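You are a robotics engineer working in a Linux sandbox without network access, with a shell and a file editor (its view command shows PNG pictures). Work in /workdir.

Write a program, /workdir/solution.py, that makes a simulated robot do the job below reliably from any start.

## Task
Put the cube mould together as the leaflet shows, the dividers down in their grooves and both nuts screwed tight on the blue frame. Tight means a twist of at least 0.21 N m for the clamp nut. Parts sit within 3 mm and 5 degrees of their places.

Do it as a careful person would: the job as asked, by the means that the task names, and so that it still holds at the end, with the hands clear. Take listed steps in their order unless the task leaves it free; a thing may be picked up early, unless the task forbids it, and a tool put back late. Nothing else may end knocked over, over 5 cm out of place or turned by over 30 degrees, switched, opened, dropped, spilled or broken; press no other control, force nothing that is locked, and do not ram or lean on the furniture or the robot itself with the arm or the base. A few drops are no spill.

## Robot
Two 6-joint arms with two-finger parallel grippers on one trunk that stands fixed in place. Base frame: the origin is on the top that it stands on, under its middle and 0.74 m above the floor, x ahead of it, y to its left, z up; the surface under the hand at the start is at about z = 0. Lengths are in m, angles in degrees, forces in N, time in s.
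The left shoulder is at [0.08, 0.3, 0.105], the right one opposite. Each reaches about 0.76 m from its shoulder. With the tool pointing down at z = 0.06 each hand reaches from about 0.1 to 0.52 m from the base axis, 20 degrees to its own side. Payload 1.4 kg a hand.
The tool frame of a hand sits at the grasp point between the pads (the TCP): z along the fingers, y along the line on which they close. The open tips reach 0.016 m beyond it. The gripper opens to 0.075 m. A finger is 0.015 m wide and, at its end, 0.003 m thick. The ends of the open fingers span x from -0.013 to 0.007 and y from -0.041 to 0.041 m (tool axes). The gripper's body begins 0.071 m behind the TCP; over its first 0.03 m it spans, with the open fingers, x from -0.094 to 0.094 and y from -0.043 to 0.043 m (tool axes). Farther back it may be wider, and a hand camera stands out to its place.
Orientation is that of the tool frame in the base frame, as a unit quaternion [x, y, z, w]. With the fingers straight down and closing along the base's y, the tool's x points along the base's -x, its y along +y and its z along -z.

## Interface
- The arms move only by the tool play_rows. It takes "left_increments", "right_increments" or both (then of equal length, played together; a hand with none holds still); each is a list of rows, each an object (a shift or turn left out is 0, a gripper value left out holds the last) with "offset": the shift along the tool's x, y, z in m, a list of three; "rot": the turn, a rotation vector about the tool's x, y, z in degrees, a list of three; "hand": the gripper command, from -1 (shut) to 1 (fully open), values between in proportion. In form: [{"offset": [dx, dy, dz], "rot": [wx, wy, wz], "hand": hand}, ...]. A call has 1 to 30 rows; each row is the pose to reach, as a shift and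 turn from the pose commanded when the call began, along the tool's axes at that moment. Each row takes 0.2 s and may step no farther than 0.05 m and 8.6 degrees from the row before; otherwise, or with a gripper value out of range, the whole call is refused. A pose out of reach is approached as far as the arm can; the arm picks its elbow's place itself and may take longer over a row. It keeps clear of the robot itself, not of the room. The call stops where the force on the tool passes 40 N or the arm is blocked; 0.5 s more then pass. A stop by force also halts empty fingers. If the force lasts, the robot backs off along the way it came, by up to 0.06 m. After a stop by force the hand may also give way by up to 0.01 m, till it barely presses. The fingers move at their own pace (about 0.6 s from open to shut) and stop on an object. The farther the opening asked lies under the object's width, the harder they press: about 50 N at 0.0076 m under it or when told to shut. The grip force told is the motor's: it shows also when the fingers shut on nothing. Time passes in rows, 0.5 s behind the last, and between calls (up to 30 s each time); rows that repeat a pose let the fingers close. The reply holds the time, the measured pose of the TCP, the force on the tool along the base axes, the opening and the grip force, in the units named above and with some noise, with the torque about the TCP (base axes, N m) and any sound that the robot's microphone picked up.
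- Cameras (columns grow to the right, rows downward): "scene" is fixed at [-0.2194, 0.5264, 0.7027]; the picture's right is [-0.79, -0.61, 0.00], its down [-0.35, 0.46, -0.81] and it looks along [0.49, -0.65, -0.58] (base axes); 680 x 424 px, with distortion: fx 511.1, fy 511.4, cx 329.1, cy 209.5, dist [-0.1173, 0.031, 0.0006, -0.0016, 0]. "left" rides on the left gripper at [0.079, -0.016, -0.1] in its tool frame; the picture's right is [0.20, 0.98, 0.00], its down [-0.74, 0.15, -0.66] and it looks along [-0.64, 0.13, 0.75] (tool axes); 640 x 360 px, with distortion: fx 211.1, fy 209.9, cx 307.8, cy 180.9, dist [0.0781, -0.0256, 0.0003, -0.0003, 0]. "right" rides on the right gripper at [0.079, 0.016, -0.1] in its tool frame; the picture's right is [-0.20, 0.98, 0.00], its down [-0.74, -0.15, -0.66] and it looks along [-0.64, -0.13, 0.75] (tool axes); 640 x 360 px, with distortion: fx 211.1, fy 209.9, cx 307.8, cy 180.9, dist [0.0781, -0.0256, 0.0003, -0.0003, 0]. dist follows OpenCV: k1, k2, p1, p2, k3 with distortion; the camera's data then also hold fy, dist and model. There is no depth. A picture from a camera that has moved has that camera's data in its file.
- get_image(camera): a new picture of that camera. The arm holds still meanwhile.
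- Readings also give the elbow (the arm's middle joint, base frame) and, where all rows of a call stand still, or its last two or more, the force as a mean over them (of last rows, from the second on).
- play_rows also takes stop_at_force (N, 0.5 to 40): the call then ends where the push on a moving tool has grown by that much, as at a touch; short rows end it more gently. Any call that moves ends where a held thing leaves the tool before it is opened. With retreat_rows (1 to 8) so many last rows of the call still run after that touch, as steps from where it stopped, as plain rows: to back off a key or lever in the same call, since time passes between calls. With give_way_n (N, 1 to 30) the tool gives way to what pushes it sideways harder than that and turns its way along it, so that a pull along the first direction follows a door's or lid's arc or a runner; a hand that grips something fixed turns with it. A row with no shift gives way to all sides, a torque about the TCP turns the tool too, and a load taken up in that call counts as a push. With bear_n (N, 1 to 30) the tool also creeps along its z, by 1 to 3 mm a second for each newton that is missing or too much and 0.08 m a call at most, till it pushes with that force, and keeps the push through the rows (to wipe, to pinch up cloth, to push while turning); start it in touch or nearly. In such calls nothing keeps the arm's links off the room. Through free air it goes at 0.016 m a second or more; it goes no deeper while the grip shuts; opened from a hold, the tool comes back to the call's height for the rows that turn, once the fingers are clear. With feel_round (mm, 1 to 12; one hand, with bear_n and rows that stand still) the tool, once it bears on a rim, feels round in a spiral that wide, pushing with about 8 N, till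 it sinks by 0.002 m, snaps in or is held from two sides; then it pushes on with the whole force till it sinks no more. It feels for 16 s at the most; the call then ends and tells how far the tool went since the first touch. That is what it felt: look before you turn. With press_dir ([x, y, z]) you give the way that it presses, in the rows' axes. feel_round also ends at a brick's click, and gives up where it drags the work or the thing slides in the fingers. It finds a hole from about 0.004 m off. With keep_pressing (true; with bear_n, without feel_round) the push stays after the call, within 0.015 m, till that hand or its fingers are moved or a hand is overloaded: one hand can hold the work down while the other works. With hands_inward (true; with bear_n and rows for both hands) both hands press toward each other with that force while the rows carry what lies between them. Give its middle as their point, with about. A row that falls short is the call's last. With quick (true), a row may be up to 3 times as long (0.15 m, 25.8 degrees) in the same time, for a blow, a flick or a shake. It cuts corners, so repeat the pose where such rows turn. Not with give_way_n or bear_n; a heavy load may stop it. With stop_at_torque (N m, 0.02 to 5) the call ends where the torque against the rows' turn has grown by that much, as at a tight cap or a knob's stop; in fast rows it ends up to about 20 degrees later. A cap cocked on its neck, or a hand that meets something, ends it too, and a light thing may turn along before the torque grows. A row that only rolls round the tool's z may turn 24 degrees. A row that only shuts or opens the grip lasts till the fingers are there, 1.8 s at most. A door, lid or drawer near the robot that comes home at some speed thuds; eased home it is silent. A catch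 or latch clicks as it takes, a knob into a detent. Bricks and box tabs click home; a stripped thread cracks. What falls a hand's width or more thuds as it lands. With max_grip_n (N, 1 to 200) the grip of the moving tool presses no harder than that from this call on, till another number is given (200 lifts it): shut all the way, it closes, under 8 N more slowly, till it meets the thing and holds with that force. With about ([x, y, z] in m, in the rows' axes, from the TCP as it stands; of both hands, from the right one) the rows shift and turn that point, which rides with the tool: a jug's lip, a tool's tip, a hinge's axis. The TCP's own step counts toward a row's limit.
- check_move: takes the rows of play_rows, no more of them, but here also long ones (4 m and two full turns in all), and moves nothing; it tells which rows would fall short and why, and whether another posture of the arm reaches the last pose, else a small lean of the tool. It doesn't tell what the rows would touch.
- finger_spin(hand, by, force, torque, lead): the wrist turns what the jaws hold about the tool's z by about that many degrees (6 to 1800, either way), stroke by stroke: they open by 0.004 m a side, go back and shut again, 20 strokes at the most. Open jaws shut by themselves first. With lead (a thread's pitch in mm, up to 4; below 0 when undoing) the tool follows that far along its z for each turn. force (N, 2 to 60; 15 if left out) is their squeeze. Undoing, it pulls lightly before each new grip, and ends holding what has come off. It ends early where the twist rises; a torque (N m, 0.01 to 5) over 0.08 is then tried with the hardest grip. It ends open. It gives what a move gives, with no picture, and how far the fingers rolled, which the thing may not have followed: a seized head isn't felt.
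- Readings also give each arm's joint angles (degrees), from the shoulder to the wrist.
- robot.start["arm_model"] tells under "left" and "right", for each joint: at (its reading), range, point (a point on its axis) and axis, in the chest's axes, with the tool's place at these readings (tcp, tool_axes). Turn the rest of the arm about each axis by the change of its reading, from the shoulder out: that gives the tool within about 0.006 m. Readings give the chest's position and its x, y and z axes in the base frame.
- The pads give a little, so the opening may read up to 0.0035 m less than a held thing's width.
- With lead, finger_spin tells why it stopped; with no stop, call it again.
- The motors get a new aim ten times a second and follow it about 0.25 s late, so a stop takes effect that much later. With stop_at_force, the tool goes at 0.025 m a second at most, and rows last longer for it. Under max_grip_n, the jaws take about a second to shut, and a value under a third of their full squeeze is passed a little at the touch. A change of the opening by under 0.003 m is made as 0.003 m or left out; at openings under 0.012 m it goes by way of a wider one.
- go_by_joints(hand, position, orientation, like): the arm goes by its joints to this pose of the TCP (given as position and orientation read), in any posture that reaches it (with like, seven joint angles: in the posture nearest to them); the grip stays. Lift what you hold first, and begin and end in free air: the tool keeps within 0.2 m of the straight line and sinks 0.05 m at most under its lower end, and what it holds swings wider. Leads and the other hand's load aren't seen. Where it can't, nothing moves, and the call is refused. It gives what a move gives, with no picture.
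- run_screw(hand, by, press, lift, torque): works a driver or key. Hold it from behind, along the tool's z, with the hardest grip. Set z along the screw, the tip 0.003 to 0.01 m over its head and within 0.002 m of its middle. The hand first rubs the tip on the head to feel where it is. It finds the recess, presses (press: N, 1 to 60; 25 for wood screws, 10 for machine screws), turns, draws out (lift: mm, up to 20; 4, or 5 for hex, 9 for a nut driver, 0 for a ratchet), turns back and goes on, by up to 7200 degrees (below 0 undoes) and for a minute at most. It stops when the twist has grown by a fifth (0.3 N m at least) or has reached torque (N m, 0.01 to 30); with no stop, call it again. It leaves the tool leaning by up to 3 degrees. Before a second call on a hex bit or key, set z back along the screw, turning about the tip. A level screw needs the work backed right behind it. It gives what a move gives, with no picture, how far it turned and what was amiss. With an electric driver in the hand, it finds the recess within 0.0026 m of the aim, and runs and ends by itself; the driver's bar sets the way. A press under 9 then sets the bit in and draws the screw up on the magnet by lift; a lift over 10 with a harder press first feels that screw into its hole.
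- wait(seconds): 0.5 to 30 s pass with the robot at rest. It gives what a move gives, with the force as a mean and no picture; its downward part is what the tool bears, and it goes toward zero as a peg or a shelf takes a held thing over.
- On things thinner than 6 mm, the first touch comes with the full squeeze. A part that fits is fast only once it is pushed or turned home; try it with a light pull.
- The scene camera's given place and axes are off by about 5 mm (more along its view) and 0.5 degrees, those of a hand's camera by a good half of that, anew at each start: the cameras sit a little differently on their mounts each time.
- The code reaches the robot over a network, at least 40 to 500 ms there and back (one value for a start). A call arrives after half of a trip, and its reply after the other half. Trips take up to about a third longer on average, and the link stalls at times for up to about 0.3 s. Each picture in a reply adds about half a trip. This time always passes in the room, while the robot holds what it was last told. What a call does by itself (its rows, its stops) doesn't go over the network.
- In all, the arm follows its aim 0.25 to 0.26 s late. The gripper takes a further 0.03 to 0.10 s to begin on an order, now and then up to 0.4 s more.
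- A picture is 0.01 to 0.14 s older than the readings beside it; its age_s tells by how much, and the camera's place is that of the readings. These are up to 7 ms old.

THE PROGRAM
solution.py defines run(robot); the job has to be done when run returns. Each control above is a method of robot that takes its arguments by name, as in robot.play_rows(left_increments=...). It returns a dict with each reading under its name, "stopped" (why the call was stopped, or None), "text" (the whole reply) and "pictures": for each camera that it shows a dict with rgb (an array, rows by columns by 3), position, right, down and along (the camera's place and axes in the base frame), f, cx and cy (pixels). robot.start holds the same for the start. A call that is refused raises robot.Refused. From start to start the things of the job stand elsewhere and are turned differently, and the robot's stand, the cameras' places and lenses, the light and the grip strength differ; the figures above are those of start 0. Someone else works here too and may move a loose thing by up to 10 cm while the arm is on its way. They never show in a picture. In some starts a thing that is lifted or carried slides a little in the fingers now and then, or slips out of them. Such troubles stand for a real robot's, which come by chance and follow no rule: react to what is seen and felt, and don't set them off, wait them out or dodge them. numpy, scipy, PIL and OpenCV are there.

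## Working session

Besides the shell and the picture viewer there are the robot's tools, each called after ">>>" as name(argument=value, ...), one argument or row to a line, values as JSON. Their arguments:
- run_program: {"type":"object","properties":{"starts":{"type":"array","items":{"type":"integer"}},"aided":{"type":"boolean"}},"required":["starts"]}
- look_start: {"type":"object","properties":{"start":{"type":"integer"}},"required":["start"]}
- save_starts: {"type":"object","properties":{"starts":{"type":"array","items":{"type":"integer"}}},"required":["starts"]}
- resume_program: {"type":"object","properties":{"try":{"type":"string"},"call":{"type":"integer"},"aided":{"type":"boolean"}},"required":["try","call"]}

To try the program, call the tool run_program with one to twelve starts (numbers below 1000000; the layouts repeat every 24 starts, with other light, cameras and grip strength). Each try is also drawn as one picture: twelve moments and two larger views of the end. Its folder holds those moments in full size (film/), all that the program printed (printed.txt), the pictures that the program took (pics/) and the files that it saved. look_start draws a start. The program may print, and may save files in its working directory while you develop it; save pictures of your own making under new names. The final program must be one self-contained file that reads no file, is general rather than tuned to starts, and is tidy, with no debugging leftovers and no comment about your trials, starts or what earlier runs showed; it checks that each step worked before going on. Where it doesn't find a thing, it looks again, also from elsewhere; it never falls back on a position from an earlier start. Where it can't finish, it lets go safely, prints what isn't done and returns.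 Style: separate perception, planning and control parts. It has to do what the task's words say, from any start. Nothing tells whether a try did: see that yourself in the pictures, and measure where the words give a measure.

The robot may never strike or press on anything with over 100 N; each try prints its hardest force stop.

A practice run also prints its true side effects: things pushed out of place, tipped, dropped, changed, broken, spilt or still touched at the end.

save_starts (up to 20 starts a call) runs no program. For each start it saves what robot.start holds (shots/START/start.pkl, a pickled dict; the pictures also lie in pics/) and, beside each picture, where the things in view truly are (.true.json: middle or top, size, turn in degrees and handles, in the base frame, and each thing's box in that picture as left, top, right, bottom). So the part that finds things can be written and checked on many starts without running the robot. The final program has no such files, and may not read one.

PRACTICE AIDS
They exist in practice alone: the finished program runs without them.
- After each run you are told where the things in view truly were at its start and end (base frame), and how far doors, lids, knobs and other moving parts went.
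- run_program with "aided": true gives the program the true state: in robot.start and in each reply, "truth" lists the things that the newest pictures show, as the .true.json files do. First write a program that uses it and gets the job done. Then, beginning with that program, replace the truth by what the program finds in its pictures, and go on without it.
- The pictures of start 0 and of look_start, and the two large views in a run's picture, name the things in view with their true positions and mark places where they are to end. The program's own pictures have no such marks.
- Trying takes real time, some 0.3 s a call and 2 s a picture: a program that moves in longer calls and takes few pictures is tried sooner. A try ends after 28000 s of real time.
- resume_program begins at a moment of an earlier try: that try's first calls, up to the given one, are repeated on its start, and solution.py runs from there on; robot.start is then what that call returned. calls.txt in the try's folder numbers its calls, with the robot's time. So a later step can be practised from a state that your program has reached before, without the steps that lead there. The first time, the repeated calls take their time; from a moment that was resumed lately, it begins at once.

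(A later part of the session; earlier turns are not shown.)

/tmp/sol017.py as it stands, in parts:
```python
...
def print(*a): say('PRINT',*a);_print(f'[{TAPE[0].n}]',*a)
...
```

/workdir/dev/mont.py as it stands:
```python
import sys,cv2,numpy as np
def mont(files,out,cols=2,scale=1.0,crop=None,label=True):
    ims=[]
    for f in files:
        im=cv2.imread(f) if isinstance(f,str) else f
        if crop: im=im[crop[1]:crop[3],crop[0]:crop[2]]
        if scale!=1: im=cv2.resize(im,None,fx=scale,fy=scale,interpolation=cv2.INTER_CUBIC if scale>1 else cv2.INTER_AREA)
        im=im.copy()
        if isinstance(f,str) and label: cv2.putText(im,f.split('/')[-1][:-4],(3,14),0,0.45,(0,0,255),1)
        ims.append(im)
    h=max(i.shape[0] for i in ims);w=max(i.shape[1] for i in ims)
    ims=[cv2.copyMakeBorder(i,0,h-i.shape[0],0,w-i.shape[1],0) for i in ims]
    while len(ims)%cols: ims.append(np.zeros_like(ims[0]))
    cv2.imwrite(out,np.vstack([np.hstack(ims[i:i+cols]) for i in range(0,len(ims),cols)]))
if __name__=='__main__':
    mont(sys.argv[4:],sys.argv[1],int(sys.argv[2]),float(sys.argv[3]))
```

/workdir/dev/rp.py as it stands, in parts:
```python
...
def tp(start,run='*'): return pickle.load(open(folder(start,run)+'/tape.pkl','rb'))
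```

```bash
cd /workdir && cat src/g_job.py
```

```text
# ======================================================================================
# Control: keeping track of the things
# ======================================================================================

class Scout:
    """Moves the cameras so as to find the things, to keep their poses known and to calibrate the arms."""

    def __init__(self, robot):
        self.robot, self.world, self.random = robot, World(), np.random.default_rng(1)
        world = self.world
        self.arms = {side: Arm(robot, world, side) for side in SIDES}
        self.leaflet, self.base, _, self.holder, *_ = map(world.add, (LEAFLET, BASE, FRAME, HOLDER, WALL, WALL, NUT, NUT))
        for x in SLOTS:
            world.put(world.add(DIVIDER), self.holder, flat_pose(x, 0, 0, SLOT_FLOOR), spread((0.5, 1.5, 0.2), (0.3, 1.5, 1)))
        self.examined, self.table = set(), None

    @property
    def missing(self):
        return [thing for thing in self.world.listed if thing.lost]

    def park(self, side):
        arm = self.arms[side]
        if travel_length(arm.joints, parked(side)) > 0.03:
            arm.travel([parked(side)] + [folded(side, parked(side)[0] * share) for share in (0.8, 1.2, 0.6)],
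                       None if arm.load else FULL_GAP)

    def visit(self, side, postures, opening=None):
        """Takes one arm to one of the postures, with the other one out of the way."""
        self.park(other_side(side))
        self.arms[side].travel(postures, opening)
        return self.arms[side]

    def view_of(self, points, sides, distances):
        """A picture of some points from the first arm that can take one, or None."""
        for side, farther in itertools.product(sides, (0.0, 0.12)):
            self.park(other_side(side))
            postures = viewpoints(self.world, side, points, np.add(distances, farther), self.random)
            try:
                return self.visit(side, postures).look()
            except NoRoute:
                continue
        return None

    def outline(self, thing):
        return apply(self.world.pose(thing), some(thing.shape.edges[:, :3], 30))

    def survey(self):
        """Finds all things and calibrates both arms."""
        world = self.world
        world.floor = STUD_TOP
        spot(world, world.view("scene", self.robot.start["pictures"]["scene"]), self.leaflet)
        for side, arm in self.arms.items():
            arm.rise(0.03)
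            arm.follow([folded(side, arm.joints[0])])
        self.search([self.leaflet, self.base])
        if self.base.lost:
            raise Failure("the mould base is not to be seen")
        world.floor = WALL_TOP
        for side in SIDES:
            self.calibrate(side)
        self.search(self.missing)
        self.examine()
        self.table = Solids([prism([(0, 0), *np.vstack([self.outline(thing) for thing in world.things])[:, :2]], -1, 1)])

    def calibrate(self, side):
        """Looks at the base from unlike postures, which shows how the arm's joints and camera really sit."""
        world, visited = self.world, []
        self.park(other_side(side))
        for count in range(4):
            postures = []
            for distances in ((0.16, 0.3), (0.25, 0.38), (0.35, 0.55))[count == 0:]:
                postures = postures or list(itertools.islice(
                    viewpoints(world, side, self.outline(self.base), distances, self.random), 12))
            if visited:
                postures.sort(key=lambda joints: -min(np.abs(joints - seen) @ (1, 1, 1, 1, 2, 1) for seen in visited))
            view = self.visit(side, postures).look()
            visited.append(view.joints)
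            self.check_base(view, widest=35 if count < 2 else 12)
            world.observe_fingers(view)
            if count >= 2:
                self.take_stock(view)

    def check_base(self, view, others=(), widest=12):
        """Fits the base with what is on it, and other things, to a picture. Finds the base anew if it has been moved."""
        world, before, was = self.world, self.world.snapshot(), self.world.pose(self.base)
        matches = world.observe(view, [*others, *world.family(self.base)], widest)
        if refuted(matches[len(others):]):
            world.restore(before)
            if not spot(world, view, self.base, was):
                self.search([self.base])
            if others:
                raise Trouble("the mould base is not where it was")
        return matches[:len(others)]

    def take_stock(self, view):
        """Looks for the missing things in a picture, and takes a good look at those that it shows well."""
        world = self.world
        for thing in self.missing:
            spot(world, view, thing)
        for thing in world.things if view.camera in SIDES else []:
            if thing.parent is None and thing is not self.base and thing not in self.examined and well_seen(world, view, thing):
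                before = world.snapshot()
                if spot(world, view, thing, world.pose(thing)):
                    self.examined.add(thing)
                else:
                    world.restore(before)

    def examine(self):
        """Takes a near look at each thing that has only been seen from afar."""
        world = self.world
        for _ in range(16):
            things = [thing for thing in world.things if thing.parent is None and thing not in self.examined | {self.base}]
            if not things:
                break
            thing = min(things, key=lambda thing: world.pose(thing)[1, 3])
            side = nearest_side(world.pose(thing)[:3, 3])
            view = self.view_of(self.outline(thing), (side, other_side(side)), (0.17, 0.3))
            self.examined.add(thing)
            if view:
                before = world.snapshot()
                if spot(world, view, thing, world.pose(thing)):
                    self.take_stock(view)
                elif thing is self.leaflet:
                    world.restore(before)
                else:
                    self.examined.remove(thing)
                    self.search([thing])
        world.floor = 0.0

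    def search(self, wanted):
        """Looks for lost things from the scene camera and then patch by patch from the hands, near ones first."""
        world, floor = self.world, self.world.floor
        if not wanted:
            return
        self.examined -= set(wanted)
        for arm in self.arms.values():
            arm.rise(np.clip(WALL_TOP + 0.02 + TIP - arm.tool[2, 3], 0, None))
        world.floor = max(floor, WALL_TOP)
        for side in SIDES:
            self.park(side)
        views = [world.view("scene", self.robot.get_image(camera="scene")["pictures"]["scene"])]
        self.take_stock(views[0])
        for swing, side in itertools.product((0, -35, 35), SIDES):
            if self.leaflet in wanted and self.leaflet.lost:
                views.append(self.visit(side, [folded(side, swing * DEG, 20 * DEG)]).look())
                self.take_stock(views[-1])
        for _ in range(2):
            patches = PATCHES
            while True:
                sought = [thing for thing in wanted if thing.lost and thing is not self.leaflet]
                for view in views if sought else []:
                    patches = patches[~Overview(world, view).shows(patches)]
                if not sought or not len(patches):
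                    break
                last = sought[0].local[:2, 3] if sought[0].local[:2, 3].any() else (0.3, 0.0)
                index = np.linalg.norm(patches.mean(1) - last, axis=1).argmin()
                points, patches = np.c_[patches[index], np.zeros(patches.shape[1])], np.delete(patches, index, axis=0)
                views = [view for view in [self.view_of(points, [nearest_side(points.mean(0))], (0.24, 0.36))] if view]
                for view in views:
                    self.take_stock(view)
        world.floor = floor


# ======================================================================================
# Control: the job
# ======================================================================================

IN_HAND = spread((3, 0.2, 3), (0.3, 5, 0.3))
SETTLED = spread((0.4, 0.4, 0.25), (0.3, 0.2, 0.3))
UNSETTLED = spread((0.5, 0.5, 3), (1.5, 1.5, 0.4))
STROKE_STEP = 4 * DEG
TIGHT = 0.21


class Place:
    """Where on the base a part belongs, and how far above that its feet first meet their guides."""

    def __init__(self, shape, local, guided, feet, sway):
        self.shape, self.local, self.guided, self.feet, self.sway = shape, local, guided, np.array(feet), sway
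        self.approach = guided + (0.018 if shape is DIVIDER else 0.014)
        self.thing = None


def mould_places():
    """The places in the order of the leaflet's steps."""
    def ends(x, y=0):
        return (x, y, 0), (-x, -y, 0)
    return [[Place(WALL, flat_pose(0, y, yaw, PLATE), PIN_TOP - PLATE, ends(PIN_X), (1.5, 1.5, 0.5))
             for y, yaw in ((PIN_Y, 0), (-PIN_Y, np.pi))],
            [Place(DIVIDER, flat_pose(x, 0, 0, PLATE), WALL_HEIGHT, ends(0, DIVIDER_WIDTH / 2), (2, 1.2, 0.7)) for x in GROOVES],
            [Place(FRAME, flat_pose(0, 0, 0, WALL_TOP), STUD_TOP - WALL_TOP, ends(STUD_X), (1.5, 1.5, 0.5))],
            [Place(NUT, flat_pose(x, 0, 0, THREAD_START), STUD_TOP - THREAD_START, ends(0), (1.5, 1.5, 3))
             for x in (-STUD_X, STUD_X)]]


class Job(Scout):
    """Puts the mould together."""

    def __init__(self, robot):
        super().__init__(robot)
        self.steps, self.twists = mould_places(), {}

    def work(self):
        self.survey()
        for places in self.steps:
            for _ in places:
                self.persist(lambda: self.mount_one(places), 8)
        self.clamp([place.thing for place in self.steps[-1]])

    def persist(self, action, tries):
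        """Repeats an action until it reports success, and clears up after each trouble."""
        reason = "it did not get done"
        for _ in range(tries):
            try:
                self.recover()
                if action():
                    return
            except Trouble as trouble:
                reason = str(trouble)
                print(f"Trouble: {reason}")
                self.back_off()
        raise Failure(reason)

    def back_off(self):
        """Takes the hands up from their work, and notes a thing that is no longer in a hand."""
        for arm in self.arms.values():
            if arm.load_gone:
                self.lose(arm.load)
            with contextlib.suppress(Trouble):
                if not arm.load and arm.gap < HANDLING[NUT].release:
                    arm.grip(arm.gap + 0.012)
                if arm.tool[2, 3] < 0.13:
                    arm.rise(0.05)

    def lose(self, thing):
        """Notes that a thing is no longer known to be where it was."""
        thing.parent, thing.local, thing.lost = None, self.world.pose(thing), True

    def recover(self):
        """Finds what has been lost since the survey."""
        if self.missing:
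            self.search(self.missing)
            self.examine()
        if self.base.lost:
            raise Failure("the mould base is not to be seen")

    def mount_one(self, places):
        """Does one transfer toward filling these places. Tells whether it filled one."""
        mounted = [place.thing for place in places]
        things = [thing for thing in self.world.things if thing.shape is places[0].shape and thing not in mounted]
        things = [thing for thing in things if thing.parent in SIDES] or things
        if not things:
            raise Failure(f"a {places[0].shape.name} is not to be seen")
        transfer, place = plan_next(self.world, things, self.base, [place for place in places if not place.thing], self.table)
        if transfer is None:
            raise Trouble(f"no way was found to bring a {places[0].shape.name} to its place")
        arm = self.arms[transfer.grasp.side]
        if not arm.load:
            self.take_up(arm, transfer)
        if place is None:
            self.set_down(arm, transfer.goal.local @ transfer.goal_turn)
        else:
            self.put_in(arm, place, transfer.goal_turn)
        return place is not None

    def take_up(self, arm, transfer):
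        """Makes sure where a thing is, grips it and lifts it."""
        world, thing, handling = self.world, transfer.thing, HANDLING[transfer.thing.shape]

        def grasp():
            return world.pose(thing) @ transfer.start_turn @ transfer.grasp.tool
        planned, root = grasp(), thing.root
        self.visit(arm.side, [world.joints_for(arm.side, raised(planned, LIFT))], handling.opening)
        if root is self.base:
            world.loosen(thing, spread(1, 2))
            if refuted(self.check_base(arm.look(), [thing])):
                self.lose(thing)
        else:
            spot(world, arm.look(), root, world.pose(root))
        shift, angle = separation(grasp(), planned)
        if root.lost or thing.lost or shift > 0.008 or angle > 5 * DEG:
            raise Trouble(f"the {root.shape.name} is not where it was")
        arm.settle([raised(grasp(), LIFT - 0.006)], 2 * MM, 1)
        arm.trace([raised(grasp(), 0.004)])
        if arm.tool[2, 3] > grasp()[2, 3] + 0.012:
            raise Trouble(f"the fingers do not get round the {thing.shape.name}")
        arm.settle([grasp()], 1.5 * MM, 2)
        arm.grip(0)
        if abs(arm.gap - handling.width) > 2.5 * MM:
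            arm.grip(handling.opening)
            raise Trouble(f"the {thing.shape.name} was not gripped")
        miss = inverse(grasp()) @ arm.tool
        sliding = np.r_[miss[:3, 3], turn_of(miss)] * (1, 0, 1, 0, 1, 0)
        world.put(thing, arm.side, inverse(transfer.grasp.tool @ nudge(sliding)), spread((1, 0.3, 1), (0.4, 1, 0.4)))
        arm.sag = np.zeros(6)
        lifted = raised(arm.tool, LIFT)
        arm.trace([lifted])
        arm.allow_for_miss(lifted)

    def check_load(self, arm, sigma):
        """Looks how the thing lies in the hand, and where the base is."""
        self.world.loosen(arm.load, sigma)
        match, = self.check_base(arm.look(), [arm.load], 22)
        if refuted([match]):
            raise Trouble(f"the {arm.load.shape.name} does not lie in the hand as it did")

    def set_down(self, arm, frame):
        """Sets the thing in the hand down on the table."""
        world, thing = self.world, arm.load
        self.visit(arm.side, [world.joints_for(arm.side, arm.tool_for(raised(frame, LIFT)))])
        self.check_load(arm, IN_HAND)
        arm.settle([arm.tool_for(raised(frame, 0.012))], 2 * MM, 2)
        self.press_down(arm, frame)
        self.let_go(arm, None, flat_pose(*world.pose(thing)[:2, 3], yaw_of(world.pose(thing))), resting(2, 2))
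        if not spot(world, arm.look(), thing, world.pose(thing)):
            raise Trouble(f"the {thing.shape.name} did not stay where it was set down")

    def press_down(self, arm, frame):
        """Lowers the thing in the hand until it rests at this pose, with a light push."""
        arm.trace([arm.tool_for(raised(frame, -0.0045 - max(arm.sag[2], 0)))], 0.004)

    def let_go(self, arm, parent, local, sigma):
        thing = arm.load
        arm.relax()
        arm.grip(HANDLING[thing.shape].release)
        self.world.put(thing, parent, local, sigma)
        arm.rise(LIFT)

    def put_in(self, arm, place, variant):
        """Brings the thing in the hand to its place on the base, lets go and checks that it sits there."""
        world, thing = self.world, arm.load

        def local():
            return (self.groove_pose(place) if thing.shape is DIVIDER else place.local) @ variant

        def goal(height=0.0):
            return raised(world.pose(self.base) @ local(), height)
        self.visit(arm.side, [world.joints_for(arm.side, arm.tool_for(goal(place.approach)))])
        self.check_load(arm, IN_HAND)
        lead_in = self.lead_into_grooves if thing.shape is DIVIDER else self.lead_over_pegs
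        for attempt in range(4):
            if lead_in(arm, place, goal, attempt) and self.push_home(arm, place, goal):
                break
            arm.settle([arm.tool_for(goal(place.approach))], 2 * MM, 1, 0.005)
            self.check_load(arm, IN_HAND)
        else:
            self.unload(arm)
            raise Trouble(f"the {thing.shape.name} does not go into its place")
        self.let_go(arm, self.base, local(), UNSETTLED)
        world.loosen(self.base, resting(0.3, 0.2) * SIDEWAYS)
        view = arm.look()
        if not self.sits(thing, view):
            view = self.view_of(self.outline(thing), (arm.side, other_side(arm.side)), (0.13, 0.22))
            if not view or not self.sits(thing, view):
                self.check_base(view or arm.look(), [thing])
                raise Trouble(f"the {thing.shape.name} does not sit in its place")
        world.put(thing, self.base, thing.local, SETTLED)
        self.check_base(view)
        place.thing = thing

    def sits(self, thing, view):
        """Whether a picture shows a thing level and at the height that it should have."""
        before = self.world.snapshot()
        matches = self.check_base(view, [thing])
        miss = self.world.value(thing)
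        self.world.restore(before)
        return not refuted(matches) and -4 * MM < miss[2] < 2.5 * MM and np.linalg.norm(miss[3:5]) < 3 * DEG

    def groove_pose(self, place):
        """The pose of a divider between the grooves as the walls really stand."""
        walls = [self.world.local_pose(wall.thing) for wall in self.steps[0]]
        left, right = (apply(wall, (place.local[0, 3] * np.sign(wall[0, 0]), -GROOVE_DEPTH, WALL_HEIGHT)) for wall in walls)
        return flat_pose(*(left + right)[:2] / 2, np.arctan2(right[0] - left[0], left[1] - right[1]), PLATE)

    def depths(self, arm, feet, level):
        """How far these points of the thing in the hand are below a level."""
        return level - apply(self.world.pose(arm.load), feet)[:, 2]

    def work_in(self, arm, entry, feet, level, sway, sizes=(0, 1, 1.3, 1.6, 2, 2.4)):
        """Bears lightly toward the entry pose and sways wider and wider, until the feet are below the level."""
        phases = np.arange(1, 17) * np.pi / 4
        for count, size in enumerate(sizes):
            sways = np.c_[np.sin(phases), np.cos(phases) * (-1) ** count, np.sin(1.5 * phases)] * sway * (MM, MM, DEG) * size
            frames = [displaced(entry, np.r_[turn(Z * yaw_of(entry)) @ (x, y, 0), 0, 0, yaw]) for x, y, yaw in sways if size]
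            arm.trace([arm.tool_for(frame) for frame in frames + [entry]], 0.004 if size else 0.002)
            if self.depths(arm, feet, level).min() > 0:
                return True
            arm.allow_for_miss(arm.tool_for(entry), 0.6 * SIDEWAYS)
        return False

    def lead_over_pegs(self, arm, place, goal, attempt):
        """Gets the holes of a wall, the frame or a nut over their pins or studs."""
        arm.settle([arm.tool_for(goal(place.guided + 0.005))])
        self.check_load(arm, IN_HAND / 3)
        arm.settle([arm.tool_for(goal(place.guided + 0.004))], 1.2 * MM, 2)
        return self.work_in(arm, goal(place.guided - 0.008), place.feet, goal(place.guided - 0.0025)[2, 3], place.sway,
                            (0, 1, 1.3, 1.6, 2, 2.4)[attempt > 0:])

    def lead_into_grooves(self, arm, place, goal, attempt):
        """Gets one lower corner of a divider into its groove, and then the other."""
        def tilted(sign, outward, height, tilt):
            return goal() @ nudge(np.r_[0, sign * outward, WALL_HEIGHT + height, -sign * tilt * DEG, 0, 0], sign * place.feet[0])

        def cost(sign):
            tools = [arm.tool_for(tilted(sign, 0, height, 12)) for height in (0.008, -0.008)]
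            reach = reach_cost(self.world, arm.side, tools)
            return reach + (crowding_cost(Space(self.world, arm.side, arm.gap, [arm.load]), tools) if reach < np.inf else 0)
        signs = sorted((1, -1), key=cost)
        sign = signs[attempt % 2 if cost(signs[1]) < np.inf else 0]
        arm.settle([arm.tool_for(tilted(sign, -0.0015, 0.005, 12))])
        self.check_load(arm, IN_HAND / 3)
        arm.settle([arm.tool_for(tilted(sign, -0.0015, 0.004, 12))], 1.2 * MM, 2)
        if not self.work_in(arm, tilted(sign, -0.0015, -0.007, 12), [sign * place.feet[0]], WALL_TOP - 0.002, (2, 0, 0)):
            return False
        arm.trace([arm.tool_for(tilted(sign, 0.0005, -0.008, 11)), arm.tool_for(tilted(sign, 0.001, -0.009, 6))], 0.003)
        if not self.work_in(arm, tilted(sign, 0.001, -0.0125, 4), place.feet, WALL_TOP - 0.002, place.sway):
            return False
        arm.trace([arm.tool_for(goal(WALL_HEIGHT - 0.018))], 0.003)
        return True

    def push_home(self, arm, place, goal):
        """Makes sure that the thing in the hand is in its guides, and lowers it bit by bit all the way."""
        self.check_load(arm, IN_HAND * (0.2, 1, 0.5, 1, 1, 1))
        if self.depths(arm, place.feet, goal(place.guided)[2, 3]).min() < 1.5 * MM:
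            return False
        middle = [place.feet.mean(0)]
        while (height := -self.depths(arm, middle, goal()[2, 3])[0]) > 0.006:
            if not self.work_in(arm, goal(height - 0.01), middle, goal(height - 0.003)[2, 3], place.sway, (0, 0.6, 1, 1.4)):
                return False
        self.press_down(arm, goal())
        return True

    def clamp(self, nuts):
        """Screws the nuts down. Neither is tightened before both are near the frame, or it would tip the frame."""
        for nut, gap in zip(nuts, (0.6 * MM, 0.1 * MM)):
            self.persist(lambda: self.run_down(nut, gap), 4)
        for nut in nuts * 2:
            self.persist(lambda: self.tighten(nut), 4)

    def seat_of(self, nut):
        return self.world.pose(self.base) @ flat_pose(nut.local[0, 3], 0, 0, FRAME_TOP)

    def reach_for(self, nut):
        """Brings an open hand round a nut on its stud. Returns the arm and the tool poses of its stroke."""
        world = self.world
        side, stroke = plan_strokes(world, nut, self.seat_of(nut), STROKE_STEP)
        if side is None:
            raise Trouble("no way was found to turn a nut")
        arm = self.arms[side]
        if np.linalg.norm(arm.tool[:3, 3] - self.seat_of(nut)[:3, 3]) > 0.032:
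            entry = stroke[stroke_entry(world, side, self.seat_of(nut), stroke)]
            self.leave_nuts()
            self.visit(side, [world.joints_for(side, raised(self.seat_of(nut) @ entry, 0.03))], HANDLING[NUT].release)
            if refuted(self.check_base(arm.look(), [nut])):
                raise Trouble("a nut is not on its stud")
            arm.settle([raised(self.seat_of(nut) @ entry, 0.026)], 2 * MM, 1)
            arm.settle([self.seat_of(nut) @ entry], 1.5 * MM, 2)
        return arm, stroke

    def leave_nuts(self):
        for arm in self.arms.values():
            if arm.tool[2, 3] < FRAME_TOP + 0.035:
                arm.rise(0.03)

    def regrip(self, arm, nut, stroke):
        """Turns the open hand back to the start of its stroke and grips the nut. Returns the stroke's true poses."""
        tools = [self.seat_of(nut) @ tool for tool in stroke]
        here = np.argmin([separation(tool, arm.tool)[1] for tool in tools])
        arm.settle(tools[here:0:-1] + tools[:1], 1.8 * MM, 2, ROW_SHIFT)
        arm.grip(0)
        if abs(arm.gap - HANDLING[NUT].width) > 2.5 * MM:
            raise Trouble("a nut was not gripped")
        return tools

    def run_down(self, nut, gap):
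        """Turns a nut until it is this far above the frame. Tells whether a look bears that out."""
        world = self.world
        arm, stroke = self.reach_for(nut)
        for count in itertools.count():
            steps = min(int((nut.local[2, 3] - FRAME_TOP - gap) / THREAD_PITCH * 2 * np.pi / STROKE_STEP), len(stroke) - 1)
            if steps < 5:
                break
            arm.trace(self.regrip(arm, nut, stroke)[:steps + 1], ROW_SHIFT)
            nut.local = raised(nut.local, -steps * STROKE_STEP * THREAD_PITCH / (2 * np.pi))
            arm.grip(HANDLING[NUT].release)
            if count % 3 == 0:
                self.check_base(arm.look(), [nut])
        before = world.snapshot()
        world.loosen(nut, spread((0, 0, 3), 0))
        self.check_base(arm.look(), [nut])
        height = world.local_pose(nut)[2, 3]
        world.restore(before)
        if height > nut.local[2, 3] + 2 * MM:
            nut.local = raised(nut.local, height - nut.local[2, 3] - MM)
            return False
        return True

    def tighten(self, nut):
        """Turns a nut on until the fingers slip on it. Tells whether the twist was well beyond tight."""
        arm, stroke = self.reach_for(nut)
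        resisted = nut in self.twists
        for _ in range(int(3 * np.pi / STROKE_STEP / len(stroke)) + 1):
            tools, twists = self.regrip(arm, nut, stroke), []
            index = 0
            while index < len(tools) - 1 and len(twists) < 16:
                ahead = tools[index + 1:index + (2 if resisted else 9)]
                arm.trace(ahead, ROW_SHIFT)
                index += len(ahead)
                resisted = resisted or arm.moment[2] > 0.16
                twists += [arm.moment[2]] * bool(resisted)
            arm.play(line(arm.aim, displaced(arm.measured, arm.sag), 0.006))
            arm.grip(HANDLING[NUT].release)
            if len(twists) > 1 and sorted(twists)[-2] > TIGHT + 0.09:
                self.twists[nut] = sorted(twists)[-2]
                return True
        return False

    def finish(self):
        """Puts down what is in a hand, takes the hands clear and says what is not done."""
        for arm in self.arms.values():
            with contextlib.suppress(Trouble):
                if arm.load:
                    self.unload(arm)
        self.leave_nuts()
        for side in SIDES:
            with contextlib.suppress(Trouble):
                self.park(side)
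        undone = [f"a {place.shape.name} is not in its place" for places in self.steps for place in places if not place.thing]
        undone += ["a nut is not tight" for place in self.steps[-1] if place.thing and place.thing not in self.twists]
        print("Not done: " + "; ".join(undone) if undone else "The mould is assembled.")

    def unload(self, arm):
        planner = Planner(self.world, arm.load)
        transfers = (planner.direct([planner.station(None, frame)]) for frame in planner.free_spots(self.table))
        transfer = next((transfer for transfer in transfers if transfer), None)
        if transfer:
            self.set_down(arm, transfer.goal.local @ transfer.goal_turn)


def run(robot):
    job = Job(robot)
    try:
        job.work()
    except (Failure, Trouble, robot.Refused) as reason:
        print(f"Giving up: {reason}")
    job.finish()
```

```bash
cd /workdir && cat dev/mk.sh dev/harness.py dev/mock.py dev/S.py; cat /tmp/l.sh /tmp/v.py /tmp/t.py; ls runs* -d 2>/dev/null; ls
```

```text
#!/bin/bash
cd /workdir; for f in src/*.py; do cat $f; echo; echo; done | python3 -c "import sys,re;print(re.sub(r\"\\n{4,}\",\"\\n\\n\\n\",sys.stdin.read()).rstrip())" > /tmp/final.py; cat /tmp/final.py dev/harness.py "$@" > solution.py; python3 -c "import ast;ast.parse(open('solution.py').read())"

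# ---- development only ----
import pickle, time, traceback, zlib
np.set_printoptions(precision=2,suppress=True,linewidth=200)
class Tape:
    def __init__(s,robot):
        s.robot=robot;s.Refused=robot.Refused;s.start=robot.start;s.log=[('start',{},robot.start)];s.truth=robot.start.get('truth');s.n=0
    def __getattr__(s,name):
        def call(**kw):
            s.n+=1
            try: rep=getattr(s.robot,name)(**kw)
            except s.Refused as e:
                s.log.append((name,kw,('refused',str(e))));raise
            s.log.append((name,kw,rep))
            if rep.get('truth'): s.truth=rep['truth']
            snd=[l for l in rep.get('text','').split('\n') if 'sound' in l or 'heard' in l]
            if snd: say('SOUND',snd)
            return rep
        return call
    def dump(s): pickle.dump(s.log,open('tape.pkl','wb'))
def e6(A,B):
    d=inverse(B)@A;return np.r_[d[:3,3]/MM,turn_of(d)/DEG].round(1)
LOG=[];TAPE=[None];_print=print
def say(*a): LOG.append(f'[{TAPE[0].n}] '+' '.join(str(x) for x in a))
def print(*a): say('PRINT',*a);_print(f'[{TAPE[0].n}]',*a)
def wrapm(cls,name,before=None,after=None):
    f=getattr(cls,name)
    def g(s,*a,**k):
        if before: say(name,before(s,*a,**k))
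        r=f(s,*a,**k)
        if after: say(' ',name,after(s,r,*a,**k))
        return r
    setattr(cls,name,g)
def P3(F): return f'({F[0,3]:.3f},{F[1,3]:.3f},{F[2,3]:.3f},{yaw_of(F)/DEG:.0f})'
def ms(M): return ' '.join(f'{m.thing.shape.name}:{m.agreeing.sum()}/{len(m.edges)}' for m in M)
_spot=spot
def spot(w,v,t,guess=None):
    r=_spot(w,v,t,guess)
    if r or guess is not None: say('  spot',v.camera,t.shape.name,r and P3(w.pose(t)),r and ms([w.last.get(t)] if w.last.get(t) else []),'' if guess is None or not r else e6(w.pose(t),guess))
    return r
World.last={}
_obs=World.observe
def obs(s,v,things,widest=12):
    M=_obs(s,v,things,widest);s.lastM=M;return M
World.observe=obs
wrapm(Scout,'check_base',None,lambda s,r,v,others=(),widest=12:ms(s.world.lastM)+' '+' '.join(str(np.r_[s.world.value(t)[:3]/MM,s.world.value(t)[3:]/DEG].round(1)) for t in others))
wrapm(Scout,'search',lambda s,w:[t.shape.name for t in w],lambda s,r,w:[t.shape.name for t in s.missing])
wrapm(Scout,'calibrate',None,lambda s,r,side:(side,(s.world.value((side,'zero'))/DEG).round(1)))
wrapm(Job,'take_up',lambda s,a,t:f'{t.thing.shape.name} {a.side} lean {tilt_of(t.grasp.tool)/DEG:.0f} at {t.grasp.tool[:3,3]/MM} cost {t.cost:.1f} -> {"base" if t.goal.parent else "table"} {P3(t.goal.local)}',lambda s,r,a,t:f'gap {a.gap} sag {a.sag[:3]/MM} F {a.force} M {a.moment}')
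wrapm(Job,'work_in',None,lambda s,r,a,entry,feet,level,*x:f'{r} depth {s.depths(a,feet,level)/MM} miss {e6(s.world.pose(a.load),entry)} F {a.force}')
wrapm(Job,'press_down',None,lambda s,r,a,f:f'miss {e6(s.world.pose(a.load),f)} F {a.force}')
wrapm(Job,'put_in',None,lambda s,r,a,p,v:f'{p.shape.name} {e6(s.world.local_pose(p.thing),p.local@v)}')
wrapm(Job,'reach_for',None,lambda s,r,n:f'{r[0].side} span {4*len(r[1])-4} lean {tilt_of(r[1][0])/DEG:.0f}')
wrapm(Job,'run_down',None,lambda s,r,n,g:r)
wrapm(Job,'tighten',None,lambda s,r,n:(r,s.twists.get(n)))
_run=run
def run(robot):
    TAPE[0]=robot=Tape(robot);t0=time.process_time()
    try: _run(robot)
    except Exception: print(traceback.format_exc()[-700:])
    finally:
        say('cpu',round(time.process_time()-t0));open('log.txt','w').write('\n'.join(LOG)+'\n');robot.dump()
"""kinematic stand-in for the robot, with perfect sight"""
import sys
sys.path.insert(0,'/workdir/dev')
from S import *
class Mock:
    class Refused(Exception): pass
    def __init__(s,i):
        s.start=pickle.load(open(f'/workdir/shots/{i}/start.pkl','rb'));s.start['truth']=truth_all(i)
        s.T={d:pose(Rotation.from_quat(s.start[d+'_orientation']).as_matrix(),s.start[d+'_position']) for d in SIDES};s.gap={d:0.075 for d in SIDES};s.rows=0;s.width=0.016
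    def reply(s):
        r={'stopped':None,'text':''}
        for d in SIDES: r.update({d+'_position':s.T[d][:3,3].tolist(),d+'_orientation':Rotation.from_matrix(s.T[d][:3,:3]).as_quat().tolist(),d+'_ft_force':[0,0,0],d+'_moment':[0,0,.4],d+'_finger_gap':s.gap[d]})
        return r
    def play_rows(s,**kw):
        for d in SIDES:
            T0=s.T[d]
            for row in kw.get(d+'_increments',[]):
                T=T0@pose(turn(np.array(row['rot'])*DEG),row['offset']);a,b=separation(T,s.T[d]);assert a<0.05 and b<8.6*DEG,(a,b/DEG)
                s.T[d]=T;s.rows+=1
                if 'hand' in row: s.gap[d]=(row['hand']+1)/2*0.075 or s.width
        return s.reply()
    def get_image(s,camera):
        p=dict(s.start['pictures'][camera]);p['rgb']=np.zeros_like(p['rgb'])+np.uint8([180,150,105])
        if camera in SIDES:
            C=s.T[camera]@MOUNT[camera];p.update(position=C[:3,3],right=C[:3,0],down=C[:3,1],along=C[:3,2])
        return {'pictures':{camera:p}}
def play(i):
    os.chdir('/tmp');ns={};exec(compile(open('/workdir/solution.py').read(),'/workdir/solution.py','exec'),ns)
    m=Mock(i);T=[t for t in m.start['truth'] if t['name']!='mould divider']
    if not any(t['name']=='leaflet' for t in T): T+=[t for t in truth_of(tape2(i+24)) if t['name']=='leaflet']
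    def fspot(w,v,t,guess=None):
        if guess is None:
            k=next((u for u in T if KINDS[u['name']].lower()==t.shape.name),None)
            if k is None: return False
            T.remove(k);guess=flat_pose(*k['centre'][:2],k['yaw']*DEG)
        w.put(t,None,guess,resting(.5,.3));return True
    def fobs(s,v,things,widest=12):
        s.covariance*=0.02/np.maximum(1e-9,1) if s.covariance.max()>1e-5 else 1
        M=[ns['Match'](t,np.zeros((20,14)),None,None,np.ones(20)) for t in things]
        for x in M: x.misses=np.zeros(20)
        return M
    ns['_spot']=fspot;ns['_obs']=fobs
    tu=ns['Job'].take_up
    def take_up(s,a,t): m.width=ns['HANDLING'][t.thing.shape].width;return tu(s,a,t)
    ns['Job'].take_up=take_up;ns['Tape'].dump=lambda s:0
    print(i,end=': ');ns['run'](m);print('   rows',m.rows,ns['LOG'][-1],flush=True)
if __name__=='__main__':
    for i in sys.argv[1:]: play(int(i))
import sys,pickle,time,json,glob,os
sys.path.insert(0,'/workdir/dev')
from build import source
open('/tmp/S_src.py','w').write(source())
exec(compile(source(),'/tmp/S_src.py','exec'))
from mont import mont
np.set_printoptions(precision=4,suppress=True,linewidth=170)
def pics(run,tag=None,side=None):
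    return [e for e in pickle.load(open(f'/workdir/runs/{run}/log.pkl','rb')) if e[0]=='pic' and (tag is None or e[2]==tag) and (side is None or e[1]==side)]
def lab(im,t):
    im=im.copy();cv2.putText(im,str(t),(3,14),0,0.5,(0,0,255),1);return im
def draw(view,matches,k=2,crop=None,w=None):
    im=(np.clip(view.colours*(190,158,108)/255,0,1)**0.8*255).astype(np.uint8)[:,:,::-1]
    im=cv2.resize(im,None,fx=k,fy=k,interpolation=cv2.INTER_CUBIC);allp=[]
    for m in matches:
        if not len(m.edges): continue
        px=m.found-m.normals*np.where(np.isfinite(m.misses),m.misses,0)[:,None]
        for p,ok in zip(px,m.agreeing):
            if np.abs(p).max()<2000: cv2.circle(im,(int(((p[0]+.5)*k-.5)*16),int(((p[1]+.5)*k-.5)*16)),10,(0,255,0) if ok else (0,0,255),-1,cv2.LINE_AA,4)
        allp.append(px)
    if crop is not None:
        if len(crop)==2:
            c=np.median(allp[0],0) if allp else view.size/2
            x0=int(np.clip(c[0]-crop[0]/2,0,view.size[0]-crop[0]));y0=int(np.clip(c[1]-crop[1]/2,0,view.size[1]-crop[1]));crop=(x0,y0,x0+crop[0],y0+crop[1])
        im=im[int(crop[1]*k):int(crop[3]*k),int(crop[0]*k):int(crop[2]*k)]
    return im
KINDS={'mould base':'BASE','grooved wall':'WALL','mould divider':'DIVIDER','filling frame':'FRAME','clamp nut':'NUT','divider holder':'HOLDER','leaflet':'LEAFLET'}
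def truth_things(w,truth,sig=(1,0.5)):
    out={}
    for t in truth:
        sh=globals().get(KINDS[t['name']])
        if sh is None: continue
        th=w.put(w.add(sh),None,flat_pose(t['centre'][0],t['centre'][1],t['yaw']*DEG,t['foot_top_z'][0]),resting(*sig))
        out.setdefault(sh.name,[]).append(th)
    return out
def truth_all(i):
    out=[]
    for f in sorted(glob.glob(f'/workdir/shots/{i}/pics/*.true.json')):
        for t in json.load(open(f))['things']:
            if not any(u['name']==t['name'] and np.allclose(u['centre'],t['centre'],atol=2e-3) for u in out): out.append(t)
    return out
def layout(i):
    d=pickle.load(open(f'/workdir/shots/{i}/start.pkl','rb'));T=truth_all(i)
    w=World()
    for side in SIDES:
        w.joints[side]=parked(side);w.gaps[side]=0.075
    th=truth_things(w,[t for t in T if t['name']!='mould divider'])
    th['divider']=[w.put(w.add(DIVIDER),th['holder'][0],flat_pose(x,0,0,SLOT_FLOOR),resting(.5,.5)) for x in SLOTS]
    return w,th,d
def tape(run):
    return pickle.load(open(glob.glob(f'/workdir/runs/{int(run):03d}_*/tape.pkl')[0],'rb'))
def tim(L,n): return np.ascontiguousarray(list(L[n][2]['pictures'].values())[0]['rgb'][:,:,::-1])
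def tape2(start,run='*'):
    return pickle.load(open(sorted(glob.glob(f'/workdir/runs/{run}_start{start}/tape.pkl'))[-1],'rb'))
def truth_of(L):
    T=[]
    for e in L:
        if isinstance(e[2],dict):
            for t in e[2].get('truth') or []:
                if not any(u['name']==t['name'] and np.allclose(u['centre'],t['centre'],atol=2e-3) for u in T): T.append(t)
    return T
class Fake: pass
def replay(s,run='*'):
    """yields (world, things, view) for each picture of a calibration tape, with true things"""
    L=tape2(s,run);R=Fake();R.start=L[0][2];w=World();arms={d:Arm(R,w,d) for d in SIDES}
    T=truth_of(L)
    if not any(t['name']=='leaflet' for t in T): T+=[t for t in truth_all(s%24) if t['name']=='leaflet']
    th=truth_things(w,[t for t in T if t['name']!='mould divider'])
    th['divider']=[w.put(w.add(DIVIDER),th['holder'][0],flat_pose(x,0,0,SLOT_FLOOR),resting(.5,.5)) for x in SLOTS]
    v=w.view('scene',R.start['pictures']['scene']);yield w,th,v,0
    k={d:0 for d in SIDES}
    for n,(name,kw,rep) in enumerate(L):
        if name=='play_rows':
            for a in arms.values(): a.note(rep)
        elif name=='get_image':
            c=kw['camera'];v=w.view(c,rep['pictures'][c])
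            if c in SIDES:
                arms[c].skew=v.joints-arm_joints(c,arms[c].measured)
                v.m=w.observe(v,th['base'],35 if k[c]<2 else 12);w.observe_fingers(v);k[c]+=1
            yield w,th,v,n
def fits(run,starts):
    for s in starts:
        yield from pickle.load(open(f'/tmp/fits_{run}_{s}.pkl','rb'))
def rebuild(d):
    w=World();w.listed=[Thing(globals()[t[0].upper()]) for t in d['things']]
    un=lambda k: w.listed[k] if isinstance(k,int) else w.fingers if k=='fingers' else k
    for t,(_,p,l,pv,lost) in zip(w.listed,d['things']): t.parent,t.local,t.pivot,t.lost=un(p),l,pv,lost
    w.slots={un(k):v for k,v in d['slots'].items()};w.error=d['error'].copy();w.covariance=d['cov'].copy();w.joints=dict(d['joints']);w.gaps=dict(d['gaps']);w.wood=dict(d['wood'])
    v=View(d['camera'],d['pic'],w.wood[d['camera']],w.gaps.get(d['camera']))
    return w,v,[w.listed[i] for i in d['others']],w.listed[1]
def true_pose(d,w,t):
    """the true pose of a thing in the estimate's frame (by way of the base), or None"""
    T=d['truth'] or [];b=next((u for u in T if u['name']=='mould base'),None)
    if b is None: return None
    B=w.pose(w.listed[1]);Bt=flat_pose(*b['centre'][:2],b['yaw']*DEG)
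    if np.cos(yaw_of(B)-yaw_of(Bt))<0: Bt=spun(Bt,np.pi)
    c=apply(w.pose(t),t.shape.solids.centre)
    C=[(apply(B@inverse(Bt),u['centre']),u) for u in T if KINDS[u['name']].lower()==t.shape.name]
    return min(C,key=lambda e:np.linalg.norm(e[0]-c)) if C else None
#!/bin/bash
d=$(ls -d /workdir/runs/${RUN:-*}_start$1 | tail -1)
awk -F'[][]' -v a=$2 -v b=$3 '$2>=a && $2<=b' $d/log.txt | sed -E 's/check_base/cb/;s/divider/d/g;s/wall/w/g;s/ (d|w|nut|base|frame):0\/0//g;s/ +/ /g;s/\[ /[/g' | cut -c1-${W:-170}
import sys;sys.path.insert(0,'/workdir/dev')
from rp import *
st=int(sys.argv[1]);K=[int(a) for a in sys.argv[4:]];k=float(sys.argv[2]);crop=eval(sys.argv[3])
ns,job,fits,L=rp(st,max(K),keep=K,run=os.environ.get('RUN','*'))
ims=[lab(draw(*fits[n][0],k,crop),n) if n in fits else lab(tim(L,n),n) for n in K]
mont(ims,'/workdir/pics/m.png',2 if len(K)>1 else 1)
import sys;sys.path.insert(0,'/workdir/dev')
from rp import *
np.set_printoptions(precision=4,suppress=True,linewidth=200)
L=tp(int(sys.argv[1]),os.environ.get('RUN','*'))
for n in range(int(sys.argv[2]),int(sys.argv[3])+1):
    name,kw,r=L[n]
    if name=='get_image': print(n,'img',kw['camera']);continue
    s='left' if 'left_increments' in kw else 'right';rows=kw[s+'_increments']
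    print(n,s[0],len(rows),np.array(rows[-1]['offset']).round(4),np.array(rows[-1]['rot']).round(0),round(rows[-1].get('hand',9),2),'pos',np.array(r[s+'_position']),'F',r[s+'_ft_force'],'gap',r[s+'_finger_gap'],r[s+'_finger_force'],r['stopped'] or '')
runs
dev
pics
runs
shots
solution.py
src
start0
tools_show.py
```

```bash
cd /workdir && W=200 /tmp/l.sh 71 40 400 | head -90; cat dev/rp.py; ls runs | tail -30
```

```text
[40] spot right holder (0.212,-0.394,-0.000,113) 
[40] search []
[42] spot right holder (0.217,-0.394,-0.000,-68) [-2.6 -4.7 0. -0. -0. 179.7]
[44] spot right frame (0.429,-0.368,0.000,84) [-7.7 -6.6 0.1 0. 0. -1. ]
[46] spot right leaflet (0.599,-0.102,0.000,-91) [-0.3 -2.8 0. 0. 0. -0.2]
[48] spot right w (0.153,-0.100,0.000,87) [1. 3.4 0. -0. 0. 0. ]
[51] spot left w (0.409,0.281,-0.000,-136) [3.3 0.6 0. 0. 0. -0.3]
[51] take_up w right lean 0 at [-3. 0. 37.] cost 0.0 -> base (0.000,0.033,0.012,0)
[54] spot right w (0.154,-0.098,0.000,87) [1.5 -1.9 0. 0. 0. 0. ]
[60] take_up gap 0.0158 sag [0.05 0.13 5.38] F [0.2 0.6 -5.1] M [0. -0.06 0.01]
[61] PRINT Trouble: the right arm was stopped: stopped in row 6 (right hand): the held thing left the tool; the commanded pose is now the measured one
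[63] search ['w']
[345] search ['w']
[345] take_up w left lean 6 at [2.98 -0. 36.69] cost 0.1 -> base (0.000,0.033,0.012,0)
[347] spot left w (0.406,0.280,-0.000,-136) [3.1 -1.6 -0. -0. 0. -0.1]
[353] take_up gap 0.0158 sag [-0.17 -1.68 9.91] F [-1.1 -1. -4.4] M [-0.03 0. 0.01]
[355] cb w:65/100 base:46/79 [-0.1 -0.6 -3.2 -0.5 4.1 -1.1]
[360] cb w:64/97 base:48/82 [0.3 -0.7 -2.9 -0.5 4.6 -1.2]
[369] work_in False depth [-26. -11.85] miss [6.1 -0.6 24.4 -0.9 -3.8 0.1] F [1.3 7.2 25.5]
[372] cb w:66/97 base:48/82 [0.4 -0.7 -3.2 -0.4 4.7 -1.1]
[376] PRINT Trouble: the left arm was stopped: stopped in row 2 (left hand): the force on the tool passed its limit at 40 N (the readings are from after the stop); the commanded pose is now the measur
[377] search ['w']
[383] PRINT Trouble: the left arm was stopped: out of reach
[384] search ['w']
[385] PRINT Trouble: the left arm was stopped: out of reach
[386] search ['w']
[387] PRINT Trouble: the left arm was stopped: out of reach
[388] search ['w']
[389] PRINT Trouble: the left arm was stopped: out of reach
[390] search ['w']
[391] PRINT Trouble: the left arm was stopped: out of reach
[392] search ['w']
[393] PRINT Trouble: the left arm was stopped: out of reach
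[394] PRINT Giving up: the left arm was stopped: out of reach
[396] PRINT "solution.py", line 2012, in leave_nuts
[396] cpu 174
"""replays a try with the program it ran; keeps the last fit of each picture"""
import sys,pickle,glob,os,io,contextlib
import numpy as np,cv2
sys.path.insert(0,'/workdir/dev')
from mont import mont
class Stop(BaseException): pass
class Rp:
    class Refused(Exception): pass
    def __init__(s,L,upto): s.L,s.n,s.upto,s.start=L,0,upto,L[0][2]
    def __getattr__(s,name):
        def call(**kw):
            if s.n>=s.upto or s.n+1>=len(s.L): raise Stop()
            s.n+=1;e=s.L[s.n]
            if e[0]!=name: print('DIVERGED',s.n);raise Stop()
            if isinstance(e[2],tuple): raise s.Refused(e[2][1])
            return e[2]
        return call
def folder(start,run='*'): return sorted(glob.glob(f'/workdir/runs/{run}_start{start}'))[-1]
def rp(start,upto=10**6,run='*',keep=(),hook=None):
    d=folder(start,run);L=pickle.load(open(d+'/tape.pkl','rb'));os.chdir('/tmp')
    ns={};exec(compile(open(d+'/solution.py').read(),d+'/solution.py','exec'),ns)
    R=Rp(L,upto);fits={};jobs=[];ns['Tape'].dump=lambda s:0;ns['_print']=lambda *a:0
    ob=ns['World'].observe
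    def obs(s,v,things,*a,**k):
        M=ob(s,v,things,*a,**k)
        if R.n in keep: fits.setdefault(R.n,[]).append((v,M))
        return M
    ns['World'].observe=obs
    ini=ns['Job'].__init__
    def init(s,r): jobs.append(s);ini(s,r)
    ns['Job'].__init__=init
    if hook: hook(ns,R)
    try: ns['run'](R)
    except Stop: pass
    return ns,jobs[0],fits,L
def draw(view,matches,k=2,crop=None):
    im=(np.clip(view.colours*(190,158,108)/255,0,1)**0.8*255).astype(np.uint8)[:,:,::-1]
    im=cv2.resize(im,None,fx=k,fy=k,interpolation=cv2.INTER_CUBIC);allp=[]
    for m in matches:
        if not len(m.edges): continue
        px=m.found-m.normals*np.where(np.isfinite(m.misses),m.misses,0)[:,None]
        for p,ok in zip(px,m.agreeing):
            if np.abs(p).max()<2000: cv2.circle(im,(int(((p[0]+.5)*k-.5)*16),int(((p[1]+.5)*k-.5)*16)),12,(0,255,0) if ok else (0,0,255),-1,cv2.LINE_AA,4)
        allp.append(px)
    if crop is not None:
        if len(crop)==2:
            c=np.median(allp[0],0) if allp else view.size/2
            x0=int(np.clip(c[0]-crop[0]/2,0,view.size[0]-crop[0]));y0=int(np.clip(c[1]-crop[1]/2,0,view.size[1]-crop[1]));crop=(x0,y0,x0+crop[0],y0+crop[1])
        im=im[int(crop[1]*k):int(crop[3]*k),int(crop[0]*k):int(crop[2]*k)]
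    return np.ascontiguousarray(im)
def lab(im,t):
    im=im.copy();cv2.putText(im,str(t),(3,14),0,0.5,(0,0,255),1);return im
def tim(L,n): return np.ascontiguousarray(list(L[n][2]['pictures'].values())[0]['rgb'][:,:,::-1])
def tp(start,run='*'): return pickle.load(open(folder(start,run)+'/tape.pkl','rb'))
014_start44
014_start45
014_start46
014_start47
015_start7
016_start7
017_start48
017_start49
017_start50
017_start51
017_start52
017_start53
017_start54
017_start55
017_start56
017_start57
017_start58
017_start59
018_start60
018_start61
018_start62
018_start63
018_start64
018_start65
018_start66
018_start67
018_start68
018_start69
018_start70
018_start71
```

```bash
cd /workdir && export OMP_NUM_THREADS=1 && python3 - <<'E'
import sys;sys.path.insert(0,'dev')
from rp import *
np.set_printoptions(precision=3,suppress=True,linewidth=200)
L=tp(71)
last={}
for n,(name,kw,r) in enumerate(L):
    if not isinstance(r,dict): continue
    for t in r.get('truth') or []:
        if t['name'] in('mould base','grooved wall','divider holder'):
            key=t['name'],t.get('id')
            c=np.array(t['centre'])
            seen=last.setdefault(t['name'],[])
            if not any(np.linalg.norm(c-u)<0.002 for u in seen):
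                seen.append(c);print(n,t['name'],c,t['yaw'],t.get('foot_top_z'),{k:v for k,v in t.items() if k in('tilt','size')})
print(L[61][2]['text'][-600:])
print(L[61][2].keys())
print([t for t in L[65][2].get('truth',[])][:1])
E
ls runs/018_start71 runs/018_start71/film | head -40
```

```text
0 mould base [ 0.297 -0.093  0.047] -94.0 [0.0, 0.094] {'size': [0.274, 0.116, 0.094], 'tilt': 0}
0 grooved wall [0.413 0.283 0.025] -135.0 [0.0, 0.05] {'size': [0.23, 0.016, 0.05], 'tilt': 0}
0 grooved wall [ 0.162 -0.097  0.025] 87.0 [0.0, 0.05] {'size': [0.23, 0.016, 0.05], 'tilt': 0}
0 divider holder [ 0.226 -0.388  0.011] -67.0 [0.0, 0.022] {'size': [0.18, 0.076, 0.022], 'tilt': 0}
60 grooved wall [ 0.162 -0.097  0.06 ] 87.0 [0.034, 0.086] {'size': [0.23, 0.016, 0.05], 'tilt': 1}
61 grooved wall [ 0.249 -0.09   0.037] 86.0 [0.012, 0.062] {'size': [0.23, 0.016, 0.05], 'tilt': 0}
353 grooved wall [0.413 0.284 0.054] -135.0 [0.027, 0.081] {'size': [0.23, 0.016, 0.05], 'tilt': 1}
354 grooved wall [ 0.268 -0.085  0.07 ] 87.0 [0.04, 0.1] {'size': [0.23, 0.016, 0.05], 'tilt': 2}
376 grooved wall [ 0.266 -0.078  0.07 ] 85.0 [0.042, 0.098] {'size': [0.23, 0.016, 0.05], 'tilt': 2}
376 grooved wall [ 0.248 -0.092  0.037] 85.0 [0.012, 0.062] {'size': [0.23, 0.016, 0.05], 'tilt': 0}
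377 grooved wall [ 0.255 -0.138  0.071] 83.0 [0.024, 0.119] {'size': [0.23, 0.016, 0.05], 'tilt': 12}
377 grooved wall [ 0.236 -0.15   0.037] 83.0 [0.012, 0.062] {'size': [0.23, 0.016, 0.05], 'tilt': 0}
378 grooved wall [ 0.252 -0.204  0.072] 82.0 [0.012, 0.133] {'size': [0.23, 0.016, 0.05], 'tilt': 19}
378 grooved wall [ 0.23  -0.216  0.038] 80.0 [0.012, 0.064] {'size': [0.23, 0.016, 0.05], 'tilt': 7}
378 divider holder [ 0.228 -0.406  0.011] -67.0 [0.0, 0.022] {'size': [0.18, 0.076, 0.022], 'tilt': 0}
380 mould base [0.195 0.315 0.048] 115.0 [0.0, 0.097] {'size': [0.274, 0.116, 0.094], 'tilt': 1}
380 grooved wall [0.163 0.436 0.067] -111.0 [-0.005, 0.14] {'size': [0.23, 0.016, 0.05], 'tilt': 29}
380 grooved wall [ 0.182 -0.225  0.013] 80.0 [-0.001, 0.026] {'size': [0.23, 0.016, 0.05], 'tilt': 91}
380 divider holder [ 0.229 -0.42   0.011] -66.0 [0.0, 0.022] {'size': [0.18, 0.076, 0.022], 'tilt': 0}
381 mould base [0.194 0.315 0.05 ] 115.0 [0.0, 0.1] {'size': [0.274, 0.116, 0.094], 'tilt': 3}
381 grooved wall [0.161 0.436 0.069] -108.0 [-0.004, 0.142] {'size': [0.23, 0.016, 0.05], 'tilt': 29}
383 grooved wall [0.166 0.435 0.057] -110.0 [-0.012, 0.126] {'size': [0.23, 0.016, 0.05], 'tilt': 27}
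elbow: [0.0549, 0.2819, 0.3662]
right_position: [0.2535, -0.0789, 0.082]
right_orientation: [-0.659, 0.75, 0.016, 0.043]
right_ft_force: [-1.7, -0.1, 0.1]
right_moment: [0.06, 0.0, 0.0]
right_finger_gap: 0.0
right_finger_force: 36.8
right_joint angles: [52.7, 8.7, 0.0, 104.4, 61.7, 89.2, -29.9]
right_elbow: [0.096, -0.252, 0.3659]
right joints allow a turn about the tool's z of: [160.0, -90.0]
chest position: [0.0, -0.0, 0.1049]
chest axes: [[1.0, 0.0, 0.0], [0.0, 1.0, 0.0], [0.0, 0.0, 1.0]]
stopped in row 6 (right hand): the held thing left the tool; the commanded pose is now the measured one
dict_keys(['stopped', 'text', 'clock', 'left_position', 'left_orientation', 'left_ft_force', 'left_moment', 'left_finger_gap', 'left_finger_force', 'left_joint angles', 'left_elbow', 'right_position', 'right_orientation', 'right_ft_force', 'right_moment', 'right_finger_gap', 'right_finger_force', 'right_joint angles', 'right_elbow', "right joints allow a turn about the tool's z of", 'chest position', 'chest axes', 'stopped in row 6 (right hand)', 'truth', 'pictures'])
[{'name': 'mould base', 'centre': [0.297, -0.093, 0.047], 'size': [0.274, 0.116, 0.094], 'yaw': -94.0, 'tilt': 0, 'foot_top_z': [0.0, 0.094]}]
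runs/018_start71:
calls.txt
film
film.png
log.txt
pics
printed.txt
solution.py
tape.pkl

runs/018_start71/film:
00_0s.png
01_37s.png
02_70s.png
03_110s.png
04_169s.png
05_229s.png
06_294s.png
07_413s.png
08_574s.png
09_750s.png
10_836s.png
11_920s.png
```

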